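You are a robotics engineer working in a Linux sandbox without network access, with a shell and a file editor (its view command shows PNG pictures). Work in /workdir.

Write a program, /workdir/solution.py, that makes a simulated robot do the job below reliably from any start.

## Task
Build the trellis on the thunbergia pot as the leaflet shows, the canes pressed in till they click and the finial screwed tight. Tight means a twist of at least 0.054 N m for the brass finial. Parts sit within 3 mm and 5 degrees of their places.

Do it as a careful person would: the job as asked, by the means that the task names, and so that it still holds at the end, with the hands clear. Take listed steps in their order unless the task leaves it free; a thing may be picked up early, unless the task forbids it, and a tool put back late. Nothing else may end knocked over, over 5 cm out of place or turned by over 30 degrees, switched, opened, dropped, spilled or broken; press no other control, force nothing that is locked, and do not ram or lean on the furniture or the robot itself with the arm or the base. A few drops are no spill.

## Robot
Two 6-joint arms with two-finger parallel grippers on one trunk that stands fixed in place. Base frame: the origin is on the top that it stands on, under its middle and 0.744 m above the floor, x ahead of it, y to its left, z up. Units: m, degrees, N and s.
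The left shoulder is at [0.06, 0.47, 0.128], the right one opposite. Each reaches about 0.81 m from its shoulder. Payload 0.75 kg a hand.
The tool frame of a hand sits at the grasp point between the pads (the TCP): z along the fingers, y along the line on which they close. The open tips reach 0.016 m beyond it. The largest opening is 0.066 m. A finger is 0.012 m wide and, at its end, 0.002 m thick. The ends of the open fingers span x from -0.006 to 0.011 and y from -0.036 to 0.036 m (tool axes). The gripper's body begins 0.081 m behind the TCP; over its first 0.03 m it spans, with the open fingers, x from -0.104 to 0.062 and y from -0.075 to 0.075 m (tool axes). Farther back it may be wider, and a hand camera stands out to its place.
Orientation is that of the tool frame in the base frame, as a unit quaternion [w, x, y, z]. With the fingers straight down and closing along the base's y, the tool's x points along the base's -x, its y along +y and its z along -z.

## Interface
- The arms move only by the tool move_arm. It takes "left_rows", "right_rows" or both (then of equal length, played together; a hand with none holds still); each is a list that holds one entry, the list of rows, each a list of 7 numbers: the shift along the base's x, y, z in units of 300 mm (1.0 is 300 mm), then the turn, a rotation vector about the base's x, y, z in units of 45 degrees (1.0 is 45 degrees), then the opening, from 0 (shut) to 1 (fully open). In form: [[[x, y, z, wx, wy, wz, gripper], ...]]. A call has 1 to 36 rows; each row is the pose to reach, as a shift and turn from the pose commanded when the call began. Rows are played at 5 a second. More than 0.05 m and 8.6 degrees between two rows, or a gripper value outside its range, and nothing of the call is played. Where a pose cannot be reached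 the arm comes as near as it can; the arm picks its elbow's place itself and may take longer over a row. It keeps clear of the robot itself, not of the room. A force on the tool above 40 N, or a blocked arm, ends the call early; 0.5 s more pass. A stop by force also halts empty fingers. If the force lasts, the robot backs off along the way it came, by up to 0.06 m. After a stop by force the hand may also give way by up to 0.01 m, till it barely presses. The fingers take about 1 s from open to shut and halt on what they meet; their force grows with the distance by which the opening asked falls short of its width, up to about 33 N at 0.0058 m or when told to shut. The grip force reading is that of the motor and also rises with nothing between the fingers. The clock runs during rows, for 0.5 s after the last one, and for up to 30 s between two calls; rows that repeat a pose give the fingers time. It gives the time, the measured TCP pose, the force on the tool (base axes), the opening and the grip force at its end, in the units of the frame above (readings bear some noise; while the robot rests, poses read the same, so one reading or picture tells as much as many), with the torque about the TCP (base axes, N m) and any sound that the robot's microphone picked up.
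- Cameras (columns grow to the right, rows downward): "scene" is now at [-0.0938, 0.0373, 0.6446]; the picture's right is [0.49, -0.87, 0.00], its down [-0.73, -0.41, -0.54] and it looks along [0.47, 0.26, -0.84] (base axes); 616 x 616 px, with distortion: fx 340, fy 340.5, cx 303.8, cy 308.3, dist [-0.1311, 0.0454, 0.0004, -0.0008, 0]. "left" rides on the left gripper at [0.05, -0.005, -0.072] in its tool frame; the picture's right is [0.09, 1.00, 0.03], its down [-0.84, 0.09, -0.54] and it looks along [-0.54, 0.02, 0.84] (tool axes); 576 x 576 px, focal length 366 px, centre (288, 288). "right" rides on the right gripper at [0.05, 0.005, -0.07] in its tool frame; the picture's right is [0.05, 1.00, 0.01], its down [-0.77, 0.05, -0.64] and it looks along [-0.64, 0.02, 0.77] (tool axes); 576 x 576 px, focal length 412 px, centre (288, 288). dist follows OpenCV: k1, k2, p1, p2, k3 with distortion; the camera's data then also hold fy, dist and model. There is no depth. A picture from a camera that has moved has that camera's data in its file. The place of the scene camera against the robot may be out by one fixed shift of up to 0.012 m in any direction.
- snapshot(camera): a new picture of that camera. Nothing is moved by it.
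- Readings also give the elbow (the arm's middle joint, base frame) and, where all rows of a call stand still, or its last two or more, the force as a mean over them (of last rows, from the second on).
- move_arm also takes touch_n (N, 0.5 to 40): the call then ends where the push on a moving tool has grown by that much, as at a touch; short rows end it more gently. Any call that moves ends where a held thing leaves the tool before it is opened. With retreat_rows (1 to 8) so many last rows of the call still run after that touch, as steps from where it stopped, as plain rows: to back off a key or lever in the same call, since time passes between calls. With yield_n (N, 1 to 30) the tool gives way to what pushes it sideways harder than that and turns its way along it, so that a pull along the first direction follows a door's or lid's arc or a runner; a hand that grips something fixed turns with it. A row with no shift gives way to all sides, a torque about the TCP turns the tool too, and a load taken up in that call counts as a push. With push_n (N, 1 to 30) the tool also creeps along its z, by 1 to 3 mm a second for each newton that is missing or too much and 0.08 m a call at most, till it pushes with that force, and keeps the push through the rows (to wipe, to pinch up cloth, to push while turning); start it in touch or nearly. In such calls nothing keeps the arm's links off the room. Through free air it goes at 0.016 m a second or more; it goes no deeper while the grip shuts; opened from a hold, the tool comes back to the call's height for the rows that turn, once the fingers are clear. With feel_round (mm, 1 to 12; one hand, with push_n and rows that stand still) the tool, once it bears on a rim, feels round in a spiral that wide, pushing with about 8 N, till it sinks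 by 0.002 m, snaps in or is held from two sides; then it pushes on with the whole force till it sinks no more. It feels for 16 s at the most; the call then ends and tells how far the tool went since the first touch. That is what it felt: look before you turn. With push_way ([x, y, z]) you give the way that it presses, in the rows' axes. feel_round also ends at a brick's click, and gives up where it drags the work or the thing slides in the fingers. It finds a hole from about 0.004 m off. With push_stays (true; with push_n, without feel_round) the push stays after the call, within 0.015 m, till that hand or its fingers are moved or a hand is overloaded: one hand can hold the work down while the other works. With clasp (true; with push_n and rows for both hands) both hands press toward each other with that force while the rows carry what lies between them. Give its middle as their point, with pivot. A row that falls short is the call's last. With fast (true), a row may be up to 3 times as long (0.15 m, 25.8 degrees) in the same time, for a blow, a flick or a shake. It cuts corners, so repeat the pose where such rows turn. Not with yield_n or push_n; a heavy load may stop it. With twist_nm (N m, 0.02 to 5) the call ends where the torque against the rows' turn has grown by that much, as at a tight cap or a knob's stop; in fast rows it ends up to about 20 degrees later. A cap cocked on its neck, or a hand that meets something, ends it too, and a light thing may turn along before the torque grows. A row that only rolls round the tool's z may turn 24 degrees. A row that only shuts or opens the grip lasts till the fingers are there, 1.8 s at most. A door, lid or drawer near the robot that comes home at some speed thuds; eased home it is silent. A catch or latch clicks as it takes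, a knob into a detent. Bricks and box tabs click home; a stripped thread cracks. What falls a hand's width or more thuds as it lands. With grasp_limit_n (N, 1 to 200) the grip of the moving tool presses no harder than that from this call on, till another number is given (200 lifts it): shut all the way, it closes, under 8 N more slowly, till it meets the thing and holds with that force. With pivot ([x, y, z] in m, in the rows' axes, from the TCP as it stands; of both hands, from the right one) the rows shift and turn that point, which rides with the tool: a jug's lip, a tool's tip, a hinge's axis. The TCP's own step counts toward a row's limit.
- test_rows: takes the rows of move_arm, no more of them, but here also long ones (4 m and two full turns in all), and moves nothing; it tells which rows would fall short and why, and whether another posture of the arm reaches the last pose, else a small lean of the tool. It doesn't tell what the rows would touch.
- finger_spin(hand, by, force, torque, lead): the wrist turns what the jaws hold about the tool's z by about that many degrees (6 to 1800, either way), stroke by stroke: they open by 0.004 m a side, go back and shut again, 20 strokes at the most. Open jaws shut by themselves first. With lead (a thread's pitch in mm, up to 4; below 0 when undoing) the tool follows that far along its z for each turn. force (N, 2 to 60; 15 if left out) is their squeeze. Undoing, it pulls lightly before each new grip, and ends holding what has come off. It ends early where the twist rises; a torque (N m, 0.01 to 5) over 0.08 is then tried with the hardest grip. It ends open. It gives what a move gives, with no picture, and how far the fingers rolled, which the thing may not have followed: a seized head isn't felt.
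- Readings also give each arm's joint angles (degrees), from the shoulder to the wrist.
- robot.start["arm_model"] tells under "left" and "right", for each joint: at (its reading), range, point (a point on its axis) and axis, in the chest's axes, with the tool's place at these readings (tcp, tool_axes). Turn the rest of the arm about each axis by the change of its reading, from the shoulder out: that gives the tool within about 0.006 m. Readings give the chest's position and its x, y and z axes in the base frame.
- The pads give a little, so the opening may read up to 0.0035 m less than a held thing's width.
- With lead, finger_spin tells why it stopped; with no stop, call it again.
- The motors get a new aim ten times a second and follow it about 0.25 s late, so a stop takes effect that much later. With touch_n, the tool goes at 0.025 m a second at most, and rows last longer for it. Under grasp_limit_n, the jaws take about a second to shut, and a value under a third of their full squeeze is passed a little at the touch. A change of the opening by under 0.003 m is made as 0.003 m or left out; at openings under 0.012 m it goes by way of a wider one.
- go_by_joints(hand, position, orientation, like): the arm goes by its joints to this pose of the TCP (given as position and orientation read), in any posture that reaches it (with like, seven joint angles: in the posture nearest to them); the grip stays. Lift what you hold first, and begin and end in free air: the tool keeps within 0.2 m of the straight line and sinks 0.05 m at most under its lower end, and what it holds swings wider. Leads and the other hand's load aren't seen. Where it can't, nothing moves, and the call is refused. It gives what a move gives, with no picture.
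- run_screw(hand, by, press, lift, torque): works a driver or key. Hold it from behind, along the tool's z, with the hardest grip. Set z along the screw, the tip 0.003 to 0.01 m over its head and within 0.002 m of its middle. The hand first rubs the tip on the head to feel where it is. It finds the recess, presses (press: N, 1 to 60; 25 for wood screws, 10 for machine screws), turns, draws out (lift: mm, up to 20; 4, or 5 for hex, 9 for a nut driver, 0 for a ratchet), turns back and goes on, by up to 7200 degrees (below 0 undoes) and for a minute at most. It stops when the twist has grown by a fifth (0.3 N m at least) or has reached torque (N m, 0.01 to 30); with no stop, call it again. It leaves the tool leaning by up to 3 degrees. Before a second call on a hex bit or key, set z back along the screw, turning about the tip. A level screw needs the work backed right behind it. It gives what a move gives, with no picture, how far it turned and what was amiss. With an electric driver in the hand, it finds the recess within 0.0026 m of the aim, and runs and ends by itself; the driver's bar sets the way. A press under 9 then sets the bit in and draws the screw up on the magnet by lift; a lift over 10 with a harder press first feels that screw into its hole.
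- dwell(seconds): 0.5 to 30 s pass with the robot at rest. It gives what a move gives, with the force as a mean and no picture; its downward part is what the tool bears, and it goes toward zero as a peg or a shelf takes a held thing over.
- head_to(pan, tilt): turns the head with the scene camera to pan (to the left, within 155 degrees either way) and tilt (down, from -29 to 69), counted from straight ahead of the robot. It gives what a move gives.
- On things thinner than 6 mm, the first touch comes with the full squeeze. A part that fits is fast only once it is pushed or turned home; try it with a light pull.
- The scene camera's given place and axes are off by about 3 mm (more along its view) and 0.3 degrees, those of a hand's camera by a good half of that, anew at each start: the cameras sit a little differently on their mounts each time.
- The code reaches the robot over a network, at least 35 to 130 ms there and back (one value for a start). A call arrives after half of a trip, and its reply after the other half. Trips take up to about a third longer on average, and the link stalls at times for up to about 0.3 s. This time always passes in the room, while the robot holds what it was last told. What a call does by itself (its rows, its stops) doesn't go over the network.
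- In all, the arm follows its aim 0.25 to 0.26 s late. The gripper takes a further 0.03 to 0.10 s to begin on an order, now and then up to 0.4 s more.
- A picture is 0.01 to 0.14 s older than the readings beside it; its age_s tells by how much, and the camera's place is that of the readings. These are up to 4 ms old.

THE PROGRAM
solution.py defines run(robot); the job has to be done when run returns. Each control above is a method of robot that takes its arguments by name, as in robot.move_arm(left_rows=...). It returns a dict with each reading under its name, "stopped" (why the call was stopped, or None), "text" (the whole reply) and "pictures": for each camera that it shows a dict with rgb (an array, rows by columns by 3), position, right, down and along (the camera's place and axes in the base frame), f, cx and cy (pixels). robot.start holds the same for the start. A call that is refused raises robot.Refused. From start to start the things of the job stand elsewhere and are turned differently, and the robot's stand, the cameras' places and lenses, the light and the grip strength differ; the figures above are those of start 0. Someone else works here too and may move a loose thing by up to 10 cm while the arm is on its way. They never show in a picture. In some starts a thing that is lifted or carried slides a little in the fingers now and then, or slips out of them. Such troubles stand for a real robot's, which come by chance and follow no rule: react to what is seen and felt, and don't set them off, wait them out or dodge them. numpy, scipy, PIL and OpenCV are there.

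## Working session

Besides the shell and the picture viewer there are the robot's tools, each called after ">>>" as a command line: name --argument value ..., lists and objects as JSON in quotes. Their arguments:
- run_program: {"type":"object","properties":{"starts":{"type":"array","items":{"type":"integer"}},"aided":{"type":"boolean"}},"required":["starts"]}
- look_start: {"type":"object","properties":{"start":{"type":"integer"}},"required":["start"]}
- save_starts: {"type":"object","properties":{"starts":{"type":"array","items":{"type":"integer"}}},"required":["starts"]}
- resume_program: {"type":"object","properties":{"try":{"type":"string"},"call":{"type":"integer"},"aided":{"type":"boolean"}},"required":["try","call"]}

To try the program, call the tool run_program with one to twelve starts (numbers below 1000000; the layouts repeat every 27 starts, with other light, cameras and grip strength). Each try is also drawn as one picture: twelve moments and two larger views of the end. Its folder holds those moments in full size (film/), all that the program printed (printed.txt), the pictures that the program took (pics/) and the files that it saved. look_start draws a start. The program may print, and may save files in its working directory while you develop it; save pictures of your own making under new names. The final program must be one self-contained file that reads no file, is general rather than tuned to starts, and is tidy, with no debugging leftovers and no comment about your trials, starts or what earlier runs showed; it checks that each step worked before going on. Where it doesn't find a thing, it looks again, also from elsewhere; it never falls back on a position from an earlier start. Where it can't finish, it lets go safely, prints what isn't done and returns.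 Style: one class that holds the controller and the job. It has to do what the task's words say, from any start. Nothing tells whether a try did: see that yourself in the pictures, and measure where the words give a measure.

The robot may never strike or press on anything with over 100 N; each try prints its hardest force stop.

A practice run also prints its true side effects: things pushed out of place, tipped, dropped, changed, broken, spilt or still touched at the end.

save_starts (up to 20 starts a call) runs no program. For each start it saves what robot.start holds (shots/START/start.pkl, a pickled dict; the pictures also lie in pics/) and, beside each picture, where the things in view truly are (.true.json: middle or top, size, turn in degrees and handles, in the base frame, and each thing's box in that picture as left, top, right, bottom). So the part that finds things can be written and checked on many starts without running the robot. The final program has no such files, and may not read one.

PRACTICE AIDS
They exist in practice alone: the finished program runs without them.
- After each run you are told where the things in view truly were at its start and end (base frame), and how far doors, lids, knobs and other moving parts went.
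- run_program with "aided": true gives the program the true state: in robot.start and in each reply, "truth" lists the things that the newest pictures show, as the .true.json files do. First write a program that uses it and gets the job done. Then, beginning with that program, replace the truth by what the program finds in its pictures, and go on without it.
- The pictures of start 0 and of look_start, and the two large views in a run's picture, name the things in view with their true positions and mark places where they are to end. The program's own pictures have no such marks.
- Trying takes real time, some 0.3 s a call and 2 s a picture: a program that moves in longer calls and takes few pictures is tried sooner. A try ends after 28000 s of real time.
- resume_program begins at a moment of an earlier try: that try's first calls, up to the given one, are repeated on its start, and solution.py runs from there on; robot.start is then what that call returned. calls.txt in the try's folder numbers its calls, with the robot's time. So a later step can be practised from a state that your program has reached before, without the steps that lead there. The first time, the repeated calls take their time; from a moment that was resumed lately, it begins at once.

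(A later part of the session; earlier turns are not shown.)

```bash
cd /workdir/dev && wc -l src/* && cat src/1_head.py src/2_arm.py src/3_parts.py
```

```text
   78 src/1_head.py
  108 src/2_arm.py
  170 src/3_parts.py
  201 src/4_vision.py
  224 src/5_estimate.py
  222 src/6_control.py
  110 src/7_survey.py
  251 src/8_job.py
 1364 total
"""Builds the pot trellis: four canes, the hoop, four more canes, the crown, the finial.

The scene camera finds the parts roughly. The hand cameras then fit the parts' outlines, which
gives their exact places and also calibrates the arms. Lengths are in metres and angles in degrees,
but for joints and rotation vectors (radians). Poses are 4 x 4 matrices in the base frame.
"""
from contextlib import suppress
from functools import partial
from types import SimpleNamespace

import cv2
import numpy as np
from scipy.ndimage import map_coordinates
from scipy.optimize import linear_sum_assignment
from scipy.spatial.distance import cdist
from scipy.spatial.transform import Rotation

HANDS = ("left", "right")
UP = np.array([0.0, 0.0, 1.0])


def require(condition, setback):
    if not condition:
        raise RuntimeError(setback)


# ---------------------------------------------------------------- poses

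def shift(*xyz):
    pose = np.eye(4)
    pose[:3, 3] = np.hstack(xyz)
    return pose


def turn(axis, degrees):
    pose = np.eye(4)
    pose[:3, :3] = Rotation.from_euler(axis, degrees, degrees=True).as_matrix()
    return pose


def from_vector(vector):
    """The pose of a shift and a rotation vector."""
    pose = shift(vector[:3])
    pose[:3, :3] = cv2.Rodrigues(np.array(vector[3:6], float))[0]
    return pose


def to_vector(pose):
    return np.r_[pose[:3, 3], Rotation.from_matrix(pose[:3, :3]).as_rotvec()]


def inverse(pose):
    return np.linalg.inv(pose)


def apply(pose, points):
    return np.asarray(points) @ pose[:3, :3].T + pose[:3, 3]


def heading(vector):
    return np.degrees(np.arctan2(vector[1], vector[0]))


def lean(pose):
    """The angle between a pose's z and the vertical."""
    return np.degrees(np.arccos(np.clip(pose[2, 2], -1, 1)))


def jacobian(function, size):
    value = function(np.zeros(size))
    return value, np.stack([(function(1e-6 * e) - value) / 1e-6 for e in np.eye(size)], axis=-1)


def from_above(tilt):
    """A tool that points down, its fingers tilted toward x and its camera on the other side."""
    return turn("y", 180 - tilt)


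# ---------------------------------------------------------------- the arms

SIDE = {"left": -1, "right": 1}
SHOULDER = {"left": np.array([0.06, 0.47, 0.128]), "right": np.array([0.06, -0.47, 0.128])}
UPPER_ARM, FOREARM, HAND_LENGTH = np.array([0.06, 0.0, 0.3]), 0.3, 0.2
JOINT_LOW = np.radians([-170, -98, 24, -115, 14, -166])
JOINT_HIGH = np.radians([170, 67, 173, 115, 123, 166])
FULL_OPENING, FINGER_REACH, PAD_MIDDLE = 0.066, 0.016, 0.0025
CAMERA_IN_TOOL, SIGHT_LINE = np.array([0.05, 0.0, -0.072]), np.array([-0.37, 0.0, 0.93])
LIMB_RADII = [0.04] * 3 + [0.05] * 3 + [0.042] * 5
MAST = [[0, 0, 0.058, -1, 0.053], [0, 0, 0.038, -1, 0.085]] + [[0.04 - 0.37 * z, 0, 0.018, z - 0.02, z + 0.02]
                                                               for z in np.arange(0.1, 0.6, 0.04)]
ARM_BASES = [[x, y, radius, -1, top] for y in (0.47, -0.47)
             for x, radius, top in ((0.06, 0.118, 0.082), (0.06, 0.06, 0.177), (-0.06, 0.06, 0.102))]


def rotations(axis, angles):
    matrices, a, b = np.zeros((len(angles), 3, 3)), (axis + 1) % 3, (axis + 2) % 3
    matrices[:, axis, axis] = 1
    matrices[:, a, a] = matrices[:, b, b] = np.cos(angles)
    matrices[:, b, a], matrices[:, a, b] = np.sin(angles), -np.sin(angles)
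    return matrices


def forward(hand, joints):
    """Tool poses, and points along upper arm and forearm, for rows of six joint angles."""
    q, side = np.atleast_2d(joints), SIDE[hand]
    upper = rotations(2, side * q[:, 0]) @ rotations(1, q[:, 1])
    lower = upper @ rotations(1, q[:, 2])
    limbs = ([SHOULDER[hand] + length * upper[:, :, 2] for length in np.linspace(0.15, UPPER_ARM[2], 4)]
             + [SHOULDER[hand] + upper @ UPPER_ARM + length * lower[:, :, 2] for length in np.linspace(0, FOREARM, 7)])
    axes = lower @ rotations(2, side * q[:, 3]) @ rotations(1, q[:, 4]) @ rotations(2, side * q[:, 5])
    tools = np.tile(np.eye(4), (len(q), 1, 1))
    tools[:, :3, :3], tools[:, :3, 3] = axes, limbs[-1] + HAND_LENGTH * axes[:, :, 2]
    return tools, np.stack(limbs, axis=1)


def backward(hand, tools):
    """Rows of joint angles for tool poses; out of reach, the elbow lies beyond its limit."""
    tools, side = np.reshape(tools, (-1, 4, 4)), SIDE[hand]
    wrist = tools[:, :3, 3] - HAND_LENGTH * tools[:, :3, 2] - SHOULDER[hand]
    span, upper = np.linalg.norm(wrist, axis=1), np.linalg.norm(UPPER_ARM)
    crook = np.arctan2(UPPER_ARM[0], UPPER_ARM[2])
    bend = np.arccos(np.clip((span**2 - upper**2 - FOREARM**2) / (2 * upper * FOREARM), -1, 1))
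    swing = np.arctan2(wrist[:, 1], wrist[:, 0])
    pitch = (np.arctan2(np.hypot(wrist[:, 0], wrist[:, 1]), wrist[:, 2])
             - np.arctan2(FOREARM * np.sin(bend), upper + FOREARM * np.cos(bend)))
    rest = np.swapaxes(rotations(2, swing) @ rotations(1, pitch + bend), 1, 2) @ tools[:, :3, :3]
    return np.stack([side * swing, pitch - crook, bend + crook, side * np.arctan2(rest[:, 1, 2], rest[:, 0, 2]),
                     np.arccos(np.clip(rest[:, 2, 2], -1, 1)),
                     side * np.arctan2(rest[:, 2, 1], -rest[:, 2, 0])], axis=1)


def margins(joints):
    """The degrees that each row of joint angles has left to the nearest limit."""
    return np.degrees(np.minimum(joints - JOINT_LOW, JOINT_HIGH - joints).min(axis=-1))


def joint_errors(joints, errors):
    """True less read joint angles, given six offsets and three sags under gravity."""
    q = np.atleast_2d(joints)
    hand = HAND_LENGTH / 2 * (np.sin(q[:, 1] + q[:, 2]) * np.cos(q[:, 4])
                              + np.cos(q[:, 1] + q[:, 2]) * np.cos(q[:, 3]) * np.sin(q[:, 4]))
    forearm = hand + FOREARM * np.sin(q[:, 1] + q[:, 2])
    arm = forearm + UPPER_ARM[2] * np.sin(q[:, 1]) + UPPER_ARM[0] * np.cos(q[:, 1])
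    change = np.tile(errors[:6], (len(q), 1))
    change[:, [1, 2, 4]] += errors[6:9] * np.c_[arm, forearm, hand]
    return change


def between(hand, start, end, step=0.03, angle=7.0):
    """Rows of joint angles from just after start to end, in steps that the tool can take."""
    tools = forward(hand, np.linspace(start, end, 9))[0]
    shifts = np.linalg.norm(np.diff(tools[:, :3, 3], axis=0), axis=1)
    turns = Rotation.from_matrix(tools[1:, :3, :3] @ np.swapaxes(tools[:-1, :3, :3], 1, 2)).magnitude()
    count = int(8 * max(shifts.max() / step, np.degrees(turns.max()) / angle)) + 1
    return np.linspace(start, end, count + 1)[1:]


def finger_hulls(opening):
    """The corners of both fingers in the tool frame."""
    sections = ((FINGER_REACH + 0.001, (-0.0065, 0.0075), (0, 0.003)), (-0.045, (-0.009, 0.028), (0.003, 0.04)))
    return [np.array([[x, side * (opening / 2 + y), z] for z, xs, ys in sections for x in xs for y in ys])
            for side in (-1, 1)]


def hand_balls(opening):
    """Balls (x, y, z, radius) in the tool frame that cover fingers, rail, camera, housing and wrist."""
    fingers = [[x, side * (opening / 2 + y), z, radius] for side in (-1, 1) for x, y, z, radius in
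               ((0.001, 0.001, 0.011, 0.005), (0.002, 0.003, -0.002, 0.009), (0.003, 0.007, -0.02, 0.014),
                (-0.006, 0.013, -0.04, 0.013), (0.013, 0.013, -0.04, 0.013),
                (-0.012, 0.02, -0.062, 0.015), (0.019, 0.02, -0.062, 0.015))]
    rail = [[x, y, -0.094, 0.019] for x in (-0.014, 0.014) for y in np.linspace(-0.062, 0.062, 6)]
    return np.array(fingers + rail + [[*CAMERA_IN_TOOL, 0.015], [-0.085, 0, -0.118, 0.034], [-0.05, 0, -0.135, 0.028],
                                      [0, 0, -0.14, 0.042]])


def gaps(points, radii, posts):
    """For each row of balls, their least gap to upright posts (x, y, radius, bottom, top)."""
    least = []
    for chunk in np.array_split(points.reshape(-1, 3), 1 + points.size // 3000):
        beside = cdist(chunk[:, :2], posts[:, :2]) - posts[:, 2]
        above = np.maximum(chunk[:, 2:] - posts[:, 4], posts[:, 3] - chunk[:, 2:])
        outside = np.sqrt(np.maximum(beside, 0)**2 + np.maximum(above, 0)**2)
        least.append((outside + np.minimum(np.maximum(beside, above), 0)).min(axis=1))
    return (np.concatenate(least).reshape(points.shape[:2]) - radii).min(axis=1)


# ---------------------------------------------------------------- the parts
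# Each part's frame lies in the middle of its foot, z up, with sockets on its x and y axes.
# The whole kit comes a few percent larger or smaller; that scale is measured at run time.

CLAY, GREEN, IRON, BRASS, PALE, BRIGHT, ROBOT = range(7)
SOCKET_CIRCLE, SOCKET_TOP, RIM_RADIUS, RIM_TOP, SOIL_TOP = 0.0676, 0.087, 0.0882, 0.0855, 0.075
PLANT_RADIUS, PLANT_TOP = 0.047, 0.186
CANE_LENGTH, CANE_RADIUS, SPIGOT = 0.087, 0.0059, 0.0145
BLOCK_SIZE = np.array([0.1, 0.22, 0.021])
HOOP_HEIGHT, BOSS_RADIUS, CUP_DEPTH = 0.0313, 0.0106, 0.0132
HUB_RADIUS, HUB_TOP, STUD_TOP = 0.0117, 0.0543, 0.0645
FINIAL_RADIUS, FINIAL_LENGTH, THREAD, PITCH, TIGHT = 0.012, 0.0395, 0.0058, 0.001, 0.054
STOREY = CANE_LENGTH - SPIGOT - CUP_DEPTH
QUARTERS = np.array([[1.0, 0.0], [0.0, 1.0], [-1.0, 0.0], [0.0, -1.0]])
SOCKETS = SOCKET_CIRCLE * QUARTERS
BLOCK_HOLES = np.array([[x, y, 0.006] for x in (-0.03, 0.03) for y in (-0.09, -0.03, 0.03, 0.09)])


def around(count):
    angles = 2 * np.pi * np.arange(count) / count
    return np.stack([np.cos(angles), np.sin(angles), np.zeros(count)], axis=1)


def cone(a, b, radius_a, radius_b, colour):
    """A convex solid between two circles, as (corners, colour)."""
    a, b = np.array(a, float), np.array(b, float)
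    across = np.linalg.svd([b - a])[2][1:]
    spokes = 1.005 * around(24)[:, :2] @ across
    return np.vstack([a + radius_a * spokes, b + radius_b * spokes]), colour


def lathe(profile, colour, at=(0, 0)):
    return [cone((*at, z0), (*at, z1), r0, r1, colour) for (z0, r0), (z1, r1) in zip(profile, profile[1:])]


def wire(points, radius):
    return [cone(a, b, radius, radius, IRON) for a, b in zip(points, points[1:])]


def ring(height):
    points = SOCKET_CIRCLE * 1.002 * around(32) + height * UP
    return wire(np.vstack([points, points[:1]]), 0.0035)


def placed(solids, pose):
    return [(apply(pose, corners), colour) for corners, colour in solids]


def rim(at, height, radius, colour, count):
    """Rows (point, tangent, outward, colour) along a level edge; below 0 the radius is a hole's."""
    spokes = around(count)
    return np.c_[np.r_[at, height] + abs(radius) * spokes, np.cross(UP, spokes), np.sign(radius) * spokes,
                 np.full(count, colour)]


def balls(points, radius):
    return [(*point, radius) for point in points]


def marks_around(bulk, rest):
    """Pairs of points, one in a part that rests so and one in the air level beside it."""
    centres, radii = apply(rest, bulk[:, :3]), bulk[:, 3]
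    inside = np.repeat(centres, 8, axis=0)
    outside = inside + ((radii + 0.007)[:, None, None] * around(8)).reshape(-1, 3)
    free = (np.linalg.norm(outside[:, None, :2] - centres[:, :2], axis=2) > radii + 0.005).all(axis=1)
    return np.stack([inside, outside], axis=1)[free]


def marks_along(corners, gap):
    """Pairs of points, just inside and just outside a rectangle's edges."""
    marks = []
    for a, b, c in zip(corners, np.roll(corners, -1, axis=0), np.roll(corners, -2, axis=0)):
        inward = gap * (c - b) / np.linalg.norm(c - b)
        marks += [(point + inward, point - inward) for point in np.linspace(a, b, 10)[1:-1]]
    return np.array(marks)


def grip(hold, tilt, facing=0, depth=0.0, cost=0.0):
    """A way to hold a part: the point between the pads, and the tool's pose from there."""
    return SimpleNamespace(hold=np.array(hold), tilt=tilt, cost=cost + abs(tilt) / 20,
                           tool=turn("z", facing) @ from_above(tilt) @ shift(-PAD_MIDDLE, 0, -depth))


def lying(radius, length):
    """The pose of a round part that lies along x, its middle over the origin."""
    return shift(-length / 2, 0, radius) @ turn("y", 90)


def model(colour, solids, bulk, rims=(), rest=np.eye(4), marks=None, **more):
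    """A part: its looks (solids, rims), balls that fill its bulk, how it rests and the marks it is found by."""
    bulk = np.array(bulk)
    return SimpleNamespace(colour=colour, solids=solids, bulk=bulk, rims=np.vstack([np.zeros((0, 10)), *rims]),
                           rest=rest, marks=marks_around(bulk, rest) if marks is None else marks,
                           **{"sizes": (1,), "contrast": 25, "sure": 0.65, **more})


POT = model(
    CLAY, [], [(0, 0, top - radius, radius) for radius, top in
               ((RIM_RADIUS, SOCKET_TOP), (PLANT_RADIUS, 0.15), (0.027, PLANT_TOP))],
    [rim((0, 0), RIM_TOP, RIM_RADIUS, CLAY, 100), rim((0, 0), RIM_TOP, -0.0822, BRIGHT, 100)]
    + [rim(at, SOCKET_TOP, radius, BRIGHT, count) for at in SOCKETS for radius, count in ((0.0105, 24), (-0.00415, 14))],
    marks=np.array([(0.0855 * way, 0.074 * way) for way in around(32) if abs(way).max() < 0.95]
                   + [(at + 0.0075 * way, at + 0.02 * way) for at in SOCKET_CIRCLE * around(4) for way in around(8)
                      if way @ at < 0.01]) + RIM_TOP * UP,
    sizes=(0.96, 1, 1.04), headings=range(0, 90, 6))
POT_BODY = lathe([(0, 0.066), (RIM_TOP, RIM_RADIUS)], CLAY)
PLANT = lathe([(0.09, 0.03), (0.125, PLANT_RADIUS), (PLANT_TOP - 0.008, 0.036)], GREEN)
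CANE = model(
    GREEN, lathe([(0.0151, CANE_RADIUS), (CANE_LENGTH - 0.0038, CANE_RADIUS), (CANE_LENGTH, 0.003)], GREEN)
    + [solid for z in (0.033, 0.058) for solid in lathe([(z - 0.0012, 0.0065), (z + 0.0012, 0.0065)], GREEN)],
    balls(np.outer(np.linspace(CANE_RADIUS, CANE_LENGTH - CANE_RADIUS, 6), UP), CANE_RADIUS),
    rest=lying(0.0065, CANE_LENGTH), headings=range(0, 360, 10), width=2 * CANE_RADIUS, spins=range(0, 360, 15),
    grips=[grip(0.07 * UP, tilt, depth=0.002) for tilt in (0, 10, 20, 30, 40)]
    + [grip(0.066 * UP, side * tilt, depth=0.0125, cost=2) for side in (1, -1) for tilt in (45, 60, 75, 90)])
BARE_CANE = model(GREEN, CANE.solids + lathe([(0, 0.0025), (0.0008, 0.0041), (0.0151, 0.0041)], PALE), CANE.bulk)
HOOP = model(
    IRON, ring(0.0197) + [solid for at in SOCKETS for solid in
                          lathe([(0, BOSS_RADIUS), (HOOP_HEIGHT, BOSS_RADIUS)], IRON, at)
                          + lathe([(0.0116, 0.0113), (0.0136, 0.0113)], IRON, at)],
    balls([(*at, z) for at in SOCKETS for z in (BOSS_RADIUS, HOOP_HEIGHT - BOSS_RADIUS)], BOSS_RADIUS)
    + balls(SOCKET_CIRCLE * around(24) + 0.0197 * UP, 0.0045),
    [rim(at, HOOP_HEIGHT - 0.0012, -0.0038, BRIGHT, 14) for at in SOCKETS],
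    headings=range(0, 90, 9), width=2 * BOSS_RADIUS, spins=range(0, 360, 90),
    grips=[grip((SOCKET_CIRCLE, 0, 0.024), tilt, facing) for tilt in (0, 15, 30) for facing in (90, -90)])
CROWN_ARM = ((SOCKET_CIRCLE, 0.022), (0.0611, 0.0355), (0.045, 0.043), (0.025, 0.0461), (0.008, 0.046))
CROWN = model(
    IRON, ring(0.0143) + lathe([(0.0381, HUB_RADIUS), (HUB_TOP, HUB_RADIUS)], IRON)
    + [solid for way in QUARTERS for solid in wire([(*(radius * way), z) for radius, z in CROWN_ARM], 0.0027)
       + lathe([(0, BOSS_RADIUS), (0.0198, BOSS_RADIUS), (0.0243, 0.0059)], IRON, SOCKET_CIRCLE * way)],
    balls([(*at, BOSS_RADIUS) for at in SOCKETS], BOSS_RADIUS) + balls(SOCKET_CIRCLE * around(24) + 0.0143 * UP, 0.0045)
    + balls([(*(radius * way), z) for way in QUARTERS for radius, z in CROWN_ARM[1:4]], 0.004)
    + [(0, 0, HUB_TOP - HUB_RADIUS, HUB_RADIUS), (0, 0, STUD_TOP - 0.003, 0.003)],
    headings=range(0, 90, 9), sure=0.8, width=2 * HUB_RADIUS, spins=range(0, 360, 90),
    grips=[grip(0.047 * UP, tilt, 45, 0.007) for tilt in (0, 10, 20, 30)])
FINIAL = model(
    BRASS, lathe([(0, FINIAL_RADIUS), (0.0112, FINIAL_RADIUS)], BRASS)
    + lathe([(0.0112, 0.006), (0.0145, 0.0079), (0.0204, 0.0115), (0.0278, 0.0097), (FINIAL_LENGTH, 0.0018)], BRASS),
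    balls(np.outer([0.011, 0.024], UP), 0.011) + [(0, 0, FINIAL_LENGTH - 0.005, 0.005)],
    rest=lying(FINIAL_RADIUS, FINIAL_LENGTH), headings=range(0, 360, 15), width=2 * FINIAL_RADIUS,
    contrast=55, spins=range(0, 360, 15),
    grips=[grip(0.013 * UP, tilt, depth=0.009) for tilt in (0, 48, -42, *range(60, 136, 15), *range(-135, -59, 15))])
SCREWING_GRIPS = [grip(0.012 * UP, tilt, depth=0.008, cost=tilt / 4) for tilt in range(0, 26, 2)]
BLOCK_FACE = np.array([[-0.5, -0.5, 1], [0.5, -0.5, 1], [0.5, 0.5, 1], [-0.5, 0.5, 1]]) * BLOCK_SIZE
BLOCK = model(
    BRASS, [(np.vstack([BLOCK_FACE, BLOCK_FACE * [1, 1, 0]]), BRASS)],
    balls([(x, y, BLOCK_SIZE[2] - 0.029) for x in (-0.025, 0.025) for y in np.linspace(-0.086, 0.086, 6)], 0.029),
    marks=marks_along(BLOCK_FACE, 0.008), headings=range(0, 180, 4))
CARD = np.array([[0, -0.215, 0], [0, 0.215, 0], [0.155, 0.215, 0.27], [0.155, -0.215, 0.27]])
LEAFLET = model(
    BRIGHT, [(CARD, BRIGHT)],
    balls([(0.03 + 0.57 * z, y, z) for z in (0, 0.06, 0.13, 0.2, 0.26) for y in np.linspace(-0.2, 0.2, 9)], 0.035),
    marks=marks_along(CARD, 0.011), sizes=(0.92, 0.97, 1.02, 1.07), headings=range(-70, 70, 4), sure=0.78)
KIT = {"pot": POT, "block": BLOCK, "leaflet": LEAFLET, "crown": CROWN, "hoop": HOOP, "finial": FINIAL}
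CANES = [f"cane {number}" for number in range(8)]


def seat_for(title, part, support, place, depth, short, force):
    """Where a part ends on its support. It meets it at depth above there, and a push of force takes it short of there."""
    return SimpleNamespace(title=title, part=part, support=support, place=np.array(place), depth=depth, short=short,
                           force=force, guides=["pot", "hoop"] if support == "hoop" else [support])


CANE_SEATS = [seat_for(f"the {count} cane in the {support}", CANE, support, (*at, top - SPIGOT), SPIGOT, 0.004, 10)
              for support, top in (("pot", SOCKET_TOP), ("hoop", HOOP_HEIGHT))
              for count, at in zip(("first", "second", "third", "fourth"), SOCKETS)]
HOOP_SEAT = seat_for("the hoop on the canes", HOOP, "pot", (SOCKET_TOP + STOREY) * UP, CUP_DEPTH, 0.001, 12)
CROWN_SEAT = seat_for("the crown on the canes", CROWN, "hoop", (HOOP_HEIGHT + STOREY) * UP, CUP_DEPTH, 0.001, 12)
FINIAL_SEAT = seat_for("the finial on the crown", FINIAL, "crown", HUB_TOP * UP, STUD_TOP - HUB_TOP, 0.005, 4)
```

```bash
cd /workdir/dev && cat src/4_vision.py src/5_estimate.py
```

```text
# ---------------------------------------------------------------- pictures

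def make_view(picture):
    """A picture as a camera model and one image per colour that is bright where that colour is."""
    rgb = cv2.GaussianBlur(picture["rgb"].astype(np.float32), (0, 0), 0.8)
    light = rgb.mean(axis=2)
    grey = rgb[(np.ptp(rgb, axis=2) < 0.3 * light) & (light > np.percentile(light, 55)) & (rgb.max(axis=2) < 250)]
    if len(grey) > 5000:
        white = np.median(grey, axis=0)
        rgb = rgb * (white.mean() / white)
    red, green, blue = np.moveaxis(rgb, 2, 0)
    light = rgb.mean(axis=2)
    colours = np.stack([red - (green + blue) / 2, green - red, -light - 1.5 * np.ptp(rgb, axis=2),
                        10 * ((red + green) / 2 - blue) / np.sqrt(2 * light + 20), blue, 2 * light])
    u, _, vt = np.linalg.svd(np.array([picture["right"], picture["down"], picture["along"]]).T)
    pose = shift(picture["position"])
    pose[:3, :3] = u @ vt
    return SimpleNamespace(rgb=rgb, colours=colours, pose=pose,
                           focal=np.array([picture["f"], picture.get("fy", picture["f"])]),
                           centre=np.array([picture["cx"], picture["cy"]]),
                           distortion=np.array(picture.get("dist", np.zeros(5)), float))


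def project(view, points):
    """Pixels of points that are given in the camera's frame."""
    xy = (points[..., :2] / points[..., 2:].clip(0.005)).clip(-3, 3)
    if view.distortion.any():
        k1, k2, p1, p2, k3 = view.distortion[:5]
        x, y = xy[..., 0], xy[..., 1]
        r2 = x * x + y * y
        radial = 1 + r2.clip(max=2) * (k1 + r2.clip(max=2) * (k2 + r2.clip(max=2) * k3))
        xy = np.stack([x * radial + 2 * p1 * x * y + p2 * (r2 + 2 * x * x),
                       y * radial + 2 * p2 * x * y + p1 * (r2 + 2 * y * y)], axis=-1)
    return xy * view.focal + view.centre


def in_picture(view, pixels, border=3):
    return ((pixels >= border) & (pixels < np.array(view.rgb.shape[1::-1]) - border)).all(axis=-1)


def outline(view, part, pose, screens, border=3):
    """The edges that a part shows among other solids (camera frame): points, normals and colours."""
    solids = placed(part.solids, pose) + screens
    depths = np.array([np.linalg.norm(corners.mean(axis=0)) for corners, _ in solids] + [np.inf])
    kinds = np.array([colour for _, colour in solids] + [-1])
    height, width = view.rgb.shape[:2]
    front = np.full((2 * height, 2 * width), len(solids), np.uint8)
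    gap, rows = (2.0 if view.distortion.any() else 4.0), [np.zeros((0, 7))]
    for index in np.argsort(-depths[:-1]):
        corners, colour = solids[index]
        if corners[:, 2].max() < 0.02:
            continue
        pixels = project(view, corners)
        hull = cv2.convexHull(pixels.astype(np.float32), returnPoints=False).ravel()
        cv2.fillConvexPoly(front, np.int32(32 * pixels[hull]), int(index), shift=4)
        if index < len(part.solids):
            ahead = np.roll(hull, -1)
            sides = pixels[ahead] - pixels[hull]
            lengths = np.linalg.norm(sides, axis=1) + 1e-9
            ends = np.cumsum(lengths)
            marks = np.arange(gap / 2, ends[-1], gap)
            side = np.searchsorted(ends, marks)
            left = ((ends[side] - marks) / lengths[side])[:, None]
            rows.append(np.c_[corners[hull[side]] * left + corners[ahead[side]] * (1 - left),
                              sides[side, ::-1] * [1, -1] / lengths[side, None],
                              np.full(len(side), colour), np.ones(len(side))])
    if len(part.rims):
        pixels, along, outward = (project(view, apply(pose, part.rims[:, :3] + step))
                                  for step in (0, 1e-4 * part.rims[:, 3:6], 1e-4 * part.rims[:, 6:9]))
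        normals = (along - pixels)[:, ::-1] * [1, -1]
        normals *= (np.sign((normals * (outward - pixels)).sum(axis=1))
                    / (np.linalg.norm(normals, axis=1) + 1e-12))[:, None]
        # Where the wall under an edge shows, only the light tells the two apart.
        points = apply(pose, part.rims[:, :3])
        walled = ((part.rims[:, 6:9] @ pose[:3, :3].T) * points).sum(axis=1) < 0
        rows.append(np.c_[points, normals, np.where(walled, BRIGHT, part.rims[:, 9]), np.zeros(len(points))])
    rows = np.vstack(rows)
    points, normals, colours, silhouette = rows[:, :3], rows[:, 3:5], rows[:, 5].astype(int), rows[:, 6] > 0
    pixels = project(view, points)
    seen = in_picture(view, pixels, border) & (points[:, 2] > 0.02)
    for step in (0.3 * gap, 0.75 * gap):
        x, y = np.rint(2 * (pixels + step * normals)).astype(int).T
        other = front[y.clip(0, 2 * height - 1), x.clip(0, 2 * width - 1)]
        seen &= depths[other] > np.linalg.norm(points, axis=1) - 0.018
        seen &= ~silhouette | ((kinds[other] != colours) & (kinds[other] != ROBOT))
    return apply(inverse(pose), points[seen]), normals[seen], colours[seen]


def find_edges(view, pixels, normals, colours, reach):
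    """Where each colour falls off along its normal, within reach pixels, and whether it does at all."""
    steps = np.arange(-reach - 1, reach + 1.01, 0.5)
    line = pixels[:, None] + steps[:, None] * normals[:, None]
    values = map_coordinates(view.colours, [np.repeat(colours[:, None], len(steps), 1), line[..., 1], line[..., 0]],
                             order=1, mode="nearest")
    fall = values[:, :-2] - values[:, 2:]
    before, here, after, steps = fall[:, :-2], fall[:, 1:-1], fall[:, 2:], steps[2:-2]
    merit = np.sqrt(here.clip(0)) * np.exp(-0.5 * (steps / reach)**2) * (here >= before) * (here > after) * (here > 3)
    best = np.arange(len(pixels)), merit.argmax(axis=1)
    offsets = steps[best[1]] + 0.25 * (before - after)[best] / (before - 2 * here + after)[best].clip(max=-1e-6)
    return pixels + offsets.clip(-reach, reach)[:, None] * normals, merit[best] > 0


def slide_outline(view, pixels, normals, colours, reach):
    """The pixels after the shift and zoom, within reach, that lays them best on the picture's edges."""
    slopes = np.zeros((*view.colours.shape, 2), np.float32)
    for colour in np.unique(colours):
        smooth = cv2.GaussianBlur(view.colours[colour], (0, 0), 1.5)
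        slopes[colour] = np.dstack([cv2.Sobel(smooth, -1, 1, 0), cv2.Sobel(smooth, -1, 0, 1)]) / 8
    slopes[:, [0, -1]] = slopes[:, :, [0, -1]] = 0
    steps = np.arange(-int(reach), reach + 1, 2).astype(int)
    shifts = np.stack(np.meshgrid(steps, steps), axis=-1).reshape(-1, 1, 2)
    some, middle, best = slice(None, None, 1 + len(pixels) // 250), pixels.mean(axis=0), (-np.inf, pixels)
    for zoom in (1.0, 0.97, 1.03, 0.94, 1.06)[:5 if reach > 40 else 3]:
        zoomed = middle + zoom * (pixels - middle)
        x, y = np.moveaxis((np.rint(zoomed[some]).astype(int) + shifts).clip(0, slopes.shape[1] - 1), 2, 0)
        merit = np.tanh(-(slopes[colours[some], y, x] * normals[some]).sum(axis=2) / 4).sum(axis=1)
        if merit.max() > best[0]:
            best = merit.max(), zoomed + shifts[merit.argmax()]
    return best[1]


def fit(view, part, guess, doubt, screens=()):
    """Fits a part's outline near a guessed pose in the camera's frame, whose covariance is doubt.

    Gives the pose, the share of the outline that was found and the fit's normal equations.
    """
    prior = np.diag(np.full(7, 1 / 0.4**2))
    prior[:6, :6] = inverse(doubt)
    state, screens = np.zeros(7), list(screens)
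    result = SimpleNamespace(pose=guess, share=0.0, count=0, surprise=0.0)

    def pixels_at(points, change):
        return project(view, apply(guess @ from_vector(state[:6] + change), points))

    slope = jacobian(lambda change: pixels_at(part.bulk[:, :3], change), 6)[1]
    reach = min(110, 3 * np.sqrt(np.median(np.einsum("pai,ij,paj->pa", slope, doubt, slope).max(axis=1))))
    reaches = (4, 3, 2, 2) if view.distortion.any() else (9, 6, 4, 2.5, 2)
    if reach > reaches[0]:
        points, normals, colours = outline(view, part, guess, screens, -reach / 2)
        if len(points) < 10:
            return result
        goal = slide_outline(view, pixels_at(points, 0), normals, colours, reach)
        for _ in range(3):
            miss, slope = jacobian(lambda change: (pixels_at(points, change) - goal).ravel(), 6)
            weighted = slope.T * 5 / len(points)
            state[:6] -= np.linalg.solve(weighted @ slope + prior[:6, :6], weighted @ miss + prior[:6, :6] @ state[:6])
    for reach in reaches:
        points, normals, colours = outline(view, part, guess @ from_vector(state), screens)
        if len(points) < 10:
            return result
        goal, found = find_edges(view, pixels_at(points, 0), normals, colours, reach)
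        for _ in range(2):
            # The seventh unknown is by how many pixels blur and shadow swell the outline.
            miss, slope = jacobian(lambda change: ((pixels_at(points, change[:6]) - goal) * normals).sum(axis=1)
                                   + state[6] + change[6], 7)
            weighted = slope.T * found / (1 + (2.5 * miss / reach)**2)**2 * min(2.5, 150 / len(points))
            state -= np.linalg.solve(weighted @ slope + prior, weighted @ miss + prior @ state)
    pose = guess @ from_vector(state)
    miss, slope = jacobian(lambda change: ((project(view, apply(pose @ from_vector(change), points)) - goal)
                                           * normals).sum(axis=1) + state[6] + change[6], 7)
    good = found & (abs(miss) < np.maximum(1.0, 0.0004 * view.focal[0] / apply(pose, points)[:, 2]))
    weighted = slope.T * found / (1 + (miss / 0.8)**2)**2 * min(2.5, 150 / len(points))
    hessian, gradient = weighted @ slope, weighted @ miss
    swell = hessian[:6, 6] / (hessian[6, 6] + prior[6, 6])
    return SimpleNamespace(pose=pose, share=good.mean(), count=good.sum(), pixels=pixels_at(points, 0), good=good,
                           surprise=state[:6] @ prior[:6, :6] @ state[:6],
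                           hessian=hessian[:6, :6] - np.outer(swell, hessian[6, :6]),
                           gradient=gradient[:6] - swell * (gradient[6] + prior[6, 6] * state[6]))


def scan(view, camera, part, floor, screens):
    """The likeliest poses of a part on a floor (a pose that also scales it), as (merit, pose).

    The picture, less the screens, is laid on level planes, where the part's marks are tried at each place.
    """
    cell, image = 0.003, view.colours[part.colour] / part.contrast
    for corners, _ in screens:
        if corners[:, 2].min() > 0.02:
            cv2.fillConvexPoly(image, cv2.convexHull(np.int32(project(view, corners))), np.nan)
    grid = np.moveaxis(np.mgrid[-0.3:1.05:cell, -0.6:0.75:cell, :1], 0, -1)[:, :, 0]
    ground, planes = apply(inverse(camera), grid), {}

    def sample(point):
        height = round(point[2] / cell)
        if height not in planes:
            points = ground + height * cell * camera[2, :3]
            pixels = np.where(points[..., 2:] > 0.02, project(view, points), -9).astype(np.float32)
            planes[height] = cv2.remap(image, pixels, None, cv2.INTER_LINEAR, borderValue=np.nan)
        return np.roll(planes[height], -np.rint(point[:2] / cell).astype(int), axis=(0, 1))

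    tries = [(angle, size) for angle in part.headings for size in part.sizes]
    best, which = np.zeros(grid.shape[:2], np.float32), np.zeros(grid.shape[:2], int)
    for index, (angle, size) in enumerate(tries):
        merit = sum(cv2.patchNaNs((sample(inside) - sample(outside)).clip(-1, 1), 0)
                    for inside, outside in apply(floor @ turn("z", angle), size * part.marks)) / len(part.marks)
        best, which = np.maximum(best, merit), np.where(merit > best, index, which)
    peaks = np.argwhere((best == cv2.dilate(best, np.ones((15, 15)))) & (best > 0.4))
    return [(best[x, y], shift(grid[x, y] + floor[:3, 3]) @ turn("z", tries[which[x, y]][0]))
            for x, y in sorted(peaks, key=lambda peak: -best[tuple(peak)])[:6]]


# ---------------------------------------------------------------- the controller

def spread(shifts, turns):
    """Standard deviations of a pose, from millimetres and degrees."""
    return np.r_[np.broadcast_to(shifts, 3) / 1000, np.radians(np.broadcast_to(turns, 3))]


ARM_DOUBT = np.r_[np.radians([2.0] * 6), 0.03, 0.05, 0.1]
WANDER, FLEX, SLIDE = spread(0.6, 0.2), spread(1.5, 0.7), spread([3, 0.3, 4], [1, 7, 1])
SLACK = np.radians([0.15, 0.9, 0.45, 0.1, 0.2, 0.15])
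ON_TABLE, IN_BLOCK = spread([7, 7, 0.3], [0.2, 0.2, 10]), spread([2, 2, 0.5], [1, 1, 0.1])
PERCHED = spread([1, 1, 3], [2, 2, 1])
TAKE_SPARE, RELEASE_SPARE = 0.018, 0.008
FENCE_SIDES, FENCE_MARGIN = around(36), 0.18
LOOSE, ATTEMPTS = ("table", "block"), 7


class TrellisBuilder:
    """Does the job. Whatever doesn't go as planned raises a RuntimeError, on which its step is tried anew."""

    def __init__(self, robot):
        self.robot, self.read = robot, robot.start
        self.opening = dict.fromkeys(HANDS, FULL_OPENING)
        self.slack, self.way = dict.fromkeys(HANDS, SLACK), dict.fromkeys(HANDS, np.zeros(6))
        self.mount = {hand: inverse(self.read_tool(hand)) @ make_view(robot.start["pictures"][hand]).pose
                      for hand in HANDS}
        self.things = {name: SimpleNamespace(part=KIT.get(name, CANE), support=None) for name in [*KIT, *CANES]}
        self.extent = (np.array([*SHOULDER.values()]) @ FENCE_SIDES.T).max(axis=0)
        self.calibrated, self.working, self.aim, self.failed_aims, self.doubted = set(), None, None, [], None
        self.clicks, self.clicked, self.screwed, self.next_seat, self.pot_heading = 0, [], 0.0, None, 0.0
        self.slots, self.state, self.covariance = {}, np.zeros(0), np.zeros((0, 0))
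        self.renew("scale", [0.05], 0.97)
        self.renew("table", [0.006], -0.005)
        self.renew("scene camera", spread(7, 0.4))
        for hand in HANDS:
            self.renew(hand + " joints", ARM_DOUBT)
            self.renew(hand + " camera", spread(2, 0.3))
            self.renew(hand + " wander", WANDER)

    # One Kalman filter holds the errors of arms and cameras and the pose of every part.

    def renew(self, name, deviations, value=0.0):
        """Starts an estimate afresh."""
        if name not in self.slots:
            self.slots[name] = len(self.state) + np.arange(len(deviations))
            self.state = np.pad(self.state, (0, len(deviations)))
            self.covariance = np.pad(self.covariance, (0, len(deviations)))
        self.fade(name, deviations, 0.0)
        self.state[self.slots[name]] = value

    def fade(self, name, deviations, kept):
        slot = self.slots[name]
        self.state[slot] *= kept
        self.covariance[slot] *= kept
        self.covariance[:, slot] *= kept
        self.loosen(name, np.sqrt(1 - kept**2) * np.array(deviations))

    def loosen(self, name, deviations):
        self.covariance[self.slots[name], self.slots[name]] += np.square(deviations)

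    def value(self, name):
        return self.state[self.slots[name]]

    @property
    def scale(self):
        return self.value("scale")[0]

    @property
    def table(self):
        return self.value("table")[0]

    def read_tool(self, hand):
        pose = shift(self.read[hand + "_position"])
        pose[:3, :3] = Rotation.from_quat(np.roll(self.read[hand + "_orientation"], -1)).as_matrix()
        return pose

    def joints(self, hand):
        return backward(hand, self.read_tool(hand))[0]

    def tools_at(self, hand, joints):
        """Where the tool truly is at rows of read joint angles."""
        true = joints + joint_errors(joints, self.value(hand + " joints"))
        return forward(hand, true)[0] @ from_vector(self.value(hand + " wander"))

    def joints_for(self, hand, tools):
        """Rows of read joint angles that truly bring the tool to these poses."""
        joints = true = backward(hand, tools @ inverse(from_vector(self.value(hand + " wander"))))
        for _ in range(2):
            joints = true - joint_errors(joints, self.value(hand + " joints"))
        return np.where(true[:, 2:3] < np.radians(16), -np.pi, joints)

    def tool(self, hand):
        return self.tools_at(hand, self.joints(hand))[0]

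    def camera(self, name, view):
        error = from_vector(self.value(name + " camera"))
        if name == "scene":
            return shift(error[:3, 3]) @ view.pose @ shift(-error[:3, 3]) @ error
        return self.tools_at(name, backward(name, view.pose @ inverse(self.mount[name])))[0] @ self.mount[name] @ error

    def frame(self, support):
        if support == "table":
            return shift(0, 0, self.table)
        return self.tool(support) if support in HANDS else self.pose(support)

    def pose(self, name):
        thing = self.things[name]
        return self.frame(thing.support) @ thing.pivot @ from_vector(self.value(name)) @ thing.rest

    def put(self, name, support, pose, deviations):
        """Notes that a thing rests on the table, on another thing or in a hand."""
        thing, local = self.things[name], inverse(self.frame(support)) @ pose
        thing.support, thing.pivot = support, np.eye(4) if support in HANDS else shift(local[:3, 3])
        thing.rest = inverse(thing.pivot) @ local
        self.renew(name, deviations)

    def lose(self, name):
        if name == "pot" and self.base(name):
            self.pot_heading = heading(self.pose(name)[:3, 0])
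        for other, thing in self.things.items():
            if other == name or thing.support == name == "block":
                thing.support = None

    def base(self, name):
        """The table or the hand that bears a thing in the end; None while the thing is lost."""
        return self.base(self.things[name].support) if name in self.things else name

    def held(self, hand):
        return next((name for name, thing in self.things.items() if thing.support == hand), None)

    def middle(self, name):
        return apply(self.sized(self.pose(name)), self.things[name].part.bulk[:, :3].mean(axis=0))

    def resting(self, part):
        return self.sized(np.eye(4)) @ part.rest @ inverse(self.sized(np.eye(4)))

    def sized(self, pose):
        """A pose that also scales a model to the kit's size."""
        return pose @ np.diag([self.scale] * 3 + [1])

    def seen_from(self, camera, view, name):
        """A thing's pose in the camera's frame, in a world shrunk so that the kit has its nominal size."""
        pose = inverse(self.camera(camera, view)) @ self.pose(name)
        pose[:3, 3] /= self.scale
        return pose

    def linearised(self, camera, view, name, origin):
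        """How a thing's pose in the camera differs from origin, and how that changes with the state."""
        names, link = ["scale", "table"], name
        while link in self.things:
            names, link = names + [link], self.things[link].support
        names += [slot for slot in self.slots if slot.split()[0] in (camera, link) and slot != "table"]
        used, state = np.concatenate([self.slots[slot] for slot in names]), self.state

        def difference(change):
            self.state = state.copy()
            self.state[used] += change
            return to_vector(inverse(origin) @ self.seen_from(camera, view, name))

        slope = np.zeros((6, len(state)))
        miss, slope[:, used] = jacobian(difference, len(used))
        self.state = state
        return miss, slope

    def screens(self, camera, view, name=None):
        """The solids that may hide a thing, or else all known solids, in the frame that seen_from uses."""
        solids = [] if camera == "scene" else placed(
            [(corners, ROBOT) for corners in finger_hulls(self.read[camera + "_opening"])], self.tool(camera))
        for other in filter(self.base, self.things):
            own = [] if name and other in (name, "block", "leaflet") else self.things[other].part.solids
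            if other == "pot":
                beside = name != "pot" and (not name or self.things[name].support in LOOSE)
                own = PLANT + (POT_BODY if beside else [])
            solids += placed(own, self.sized(self.pose(other)))
        return placed(solids, inverse(self.sized(self.camera(camera, view))))

    def match(self, camera, view, name):
        guess = self.seen_from(camera, view, name)
        slope = self.linearised(camera, view, name, guess)[1]
        doubt = slope @ self.covariance @ slope.T + np.diag(spread(0.3, 0.2)**2)
        part = self.things[name].part
        if part is CANE and (self.base(name) in HANDS or lean(self.pose(name)) > 30):
            part = BARE_CANE
        found = fit(view, part, guess, doubt, self.screens(camera, view, name))
        found.merit = found.share * (found.count >= 10 and found.surprise < 40)
        return found

    def measure(self, camera, view, name):
        """Looks for a thing near where it should be; if it is there, all estimates learn from it."""
        found = self.match(camera, view, name)
        if found.merit > 0.55:
            self.learn(camera, view, name, found)
        return found.merit > 0.55

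    def learn(self, camera, view, name, found):
        before = self.state
        for _ in range(2):
            miss, slope = self.linearised(camera, view, name, found.pose)
            doubt = slope @ self.covariance @ slope.T + np.diag(spread(0.15, 0.1)**2)
            gain = self.covariance @ slope.T @ inverse(np.eye(6) + found.hessian @ doubt)
            self.state = before - gain @ (found.hessian @ (miss + slope @ (before - self.state)) + found.gradient)
        self.covariance = self.covariance - gain @ found.hessian @ slope @ self.covariance
        self.covariance = (self.covariance + self.covariance.T) / 2

    def look(self, camera):
        return make_view(self.robot.snapshot(camera=camera)["pictures"][camera])

    def observe(self, hand, *names):
        """Measures what a hand holds, which may have slid, and these things, of which the last must be in its place."""
        view, held = self.look(hand), self.held(hand)
        if held:
            firm, bulk = self.covariance.copy(), self.things[held].part.bulk[:, :3]
            self.loosen(held, SLIDE)
            change = apply(self.match(hand, view, held).pose, bulk) - apply(self.seen_from(hand, view, held), bulk)
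            if np.linalg.norm(change, axis=1).max() < 0.002:
                self.covariance = firm
            if not self.measure(hand, view, held):
                self.loosen(held, 2 * SLIDE)
                require(self.measure(hand, view, held), f"the {held} doesn't show in the {hand} hand")
        seen = [self.measure(hand, view, name) for name in names]
        if names and not seen[-1]:
            self.doubted = names[-1]
            raise RuntimeError(f"the {names[-1]} doesn't show where it was")
```

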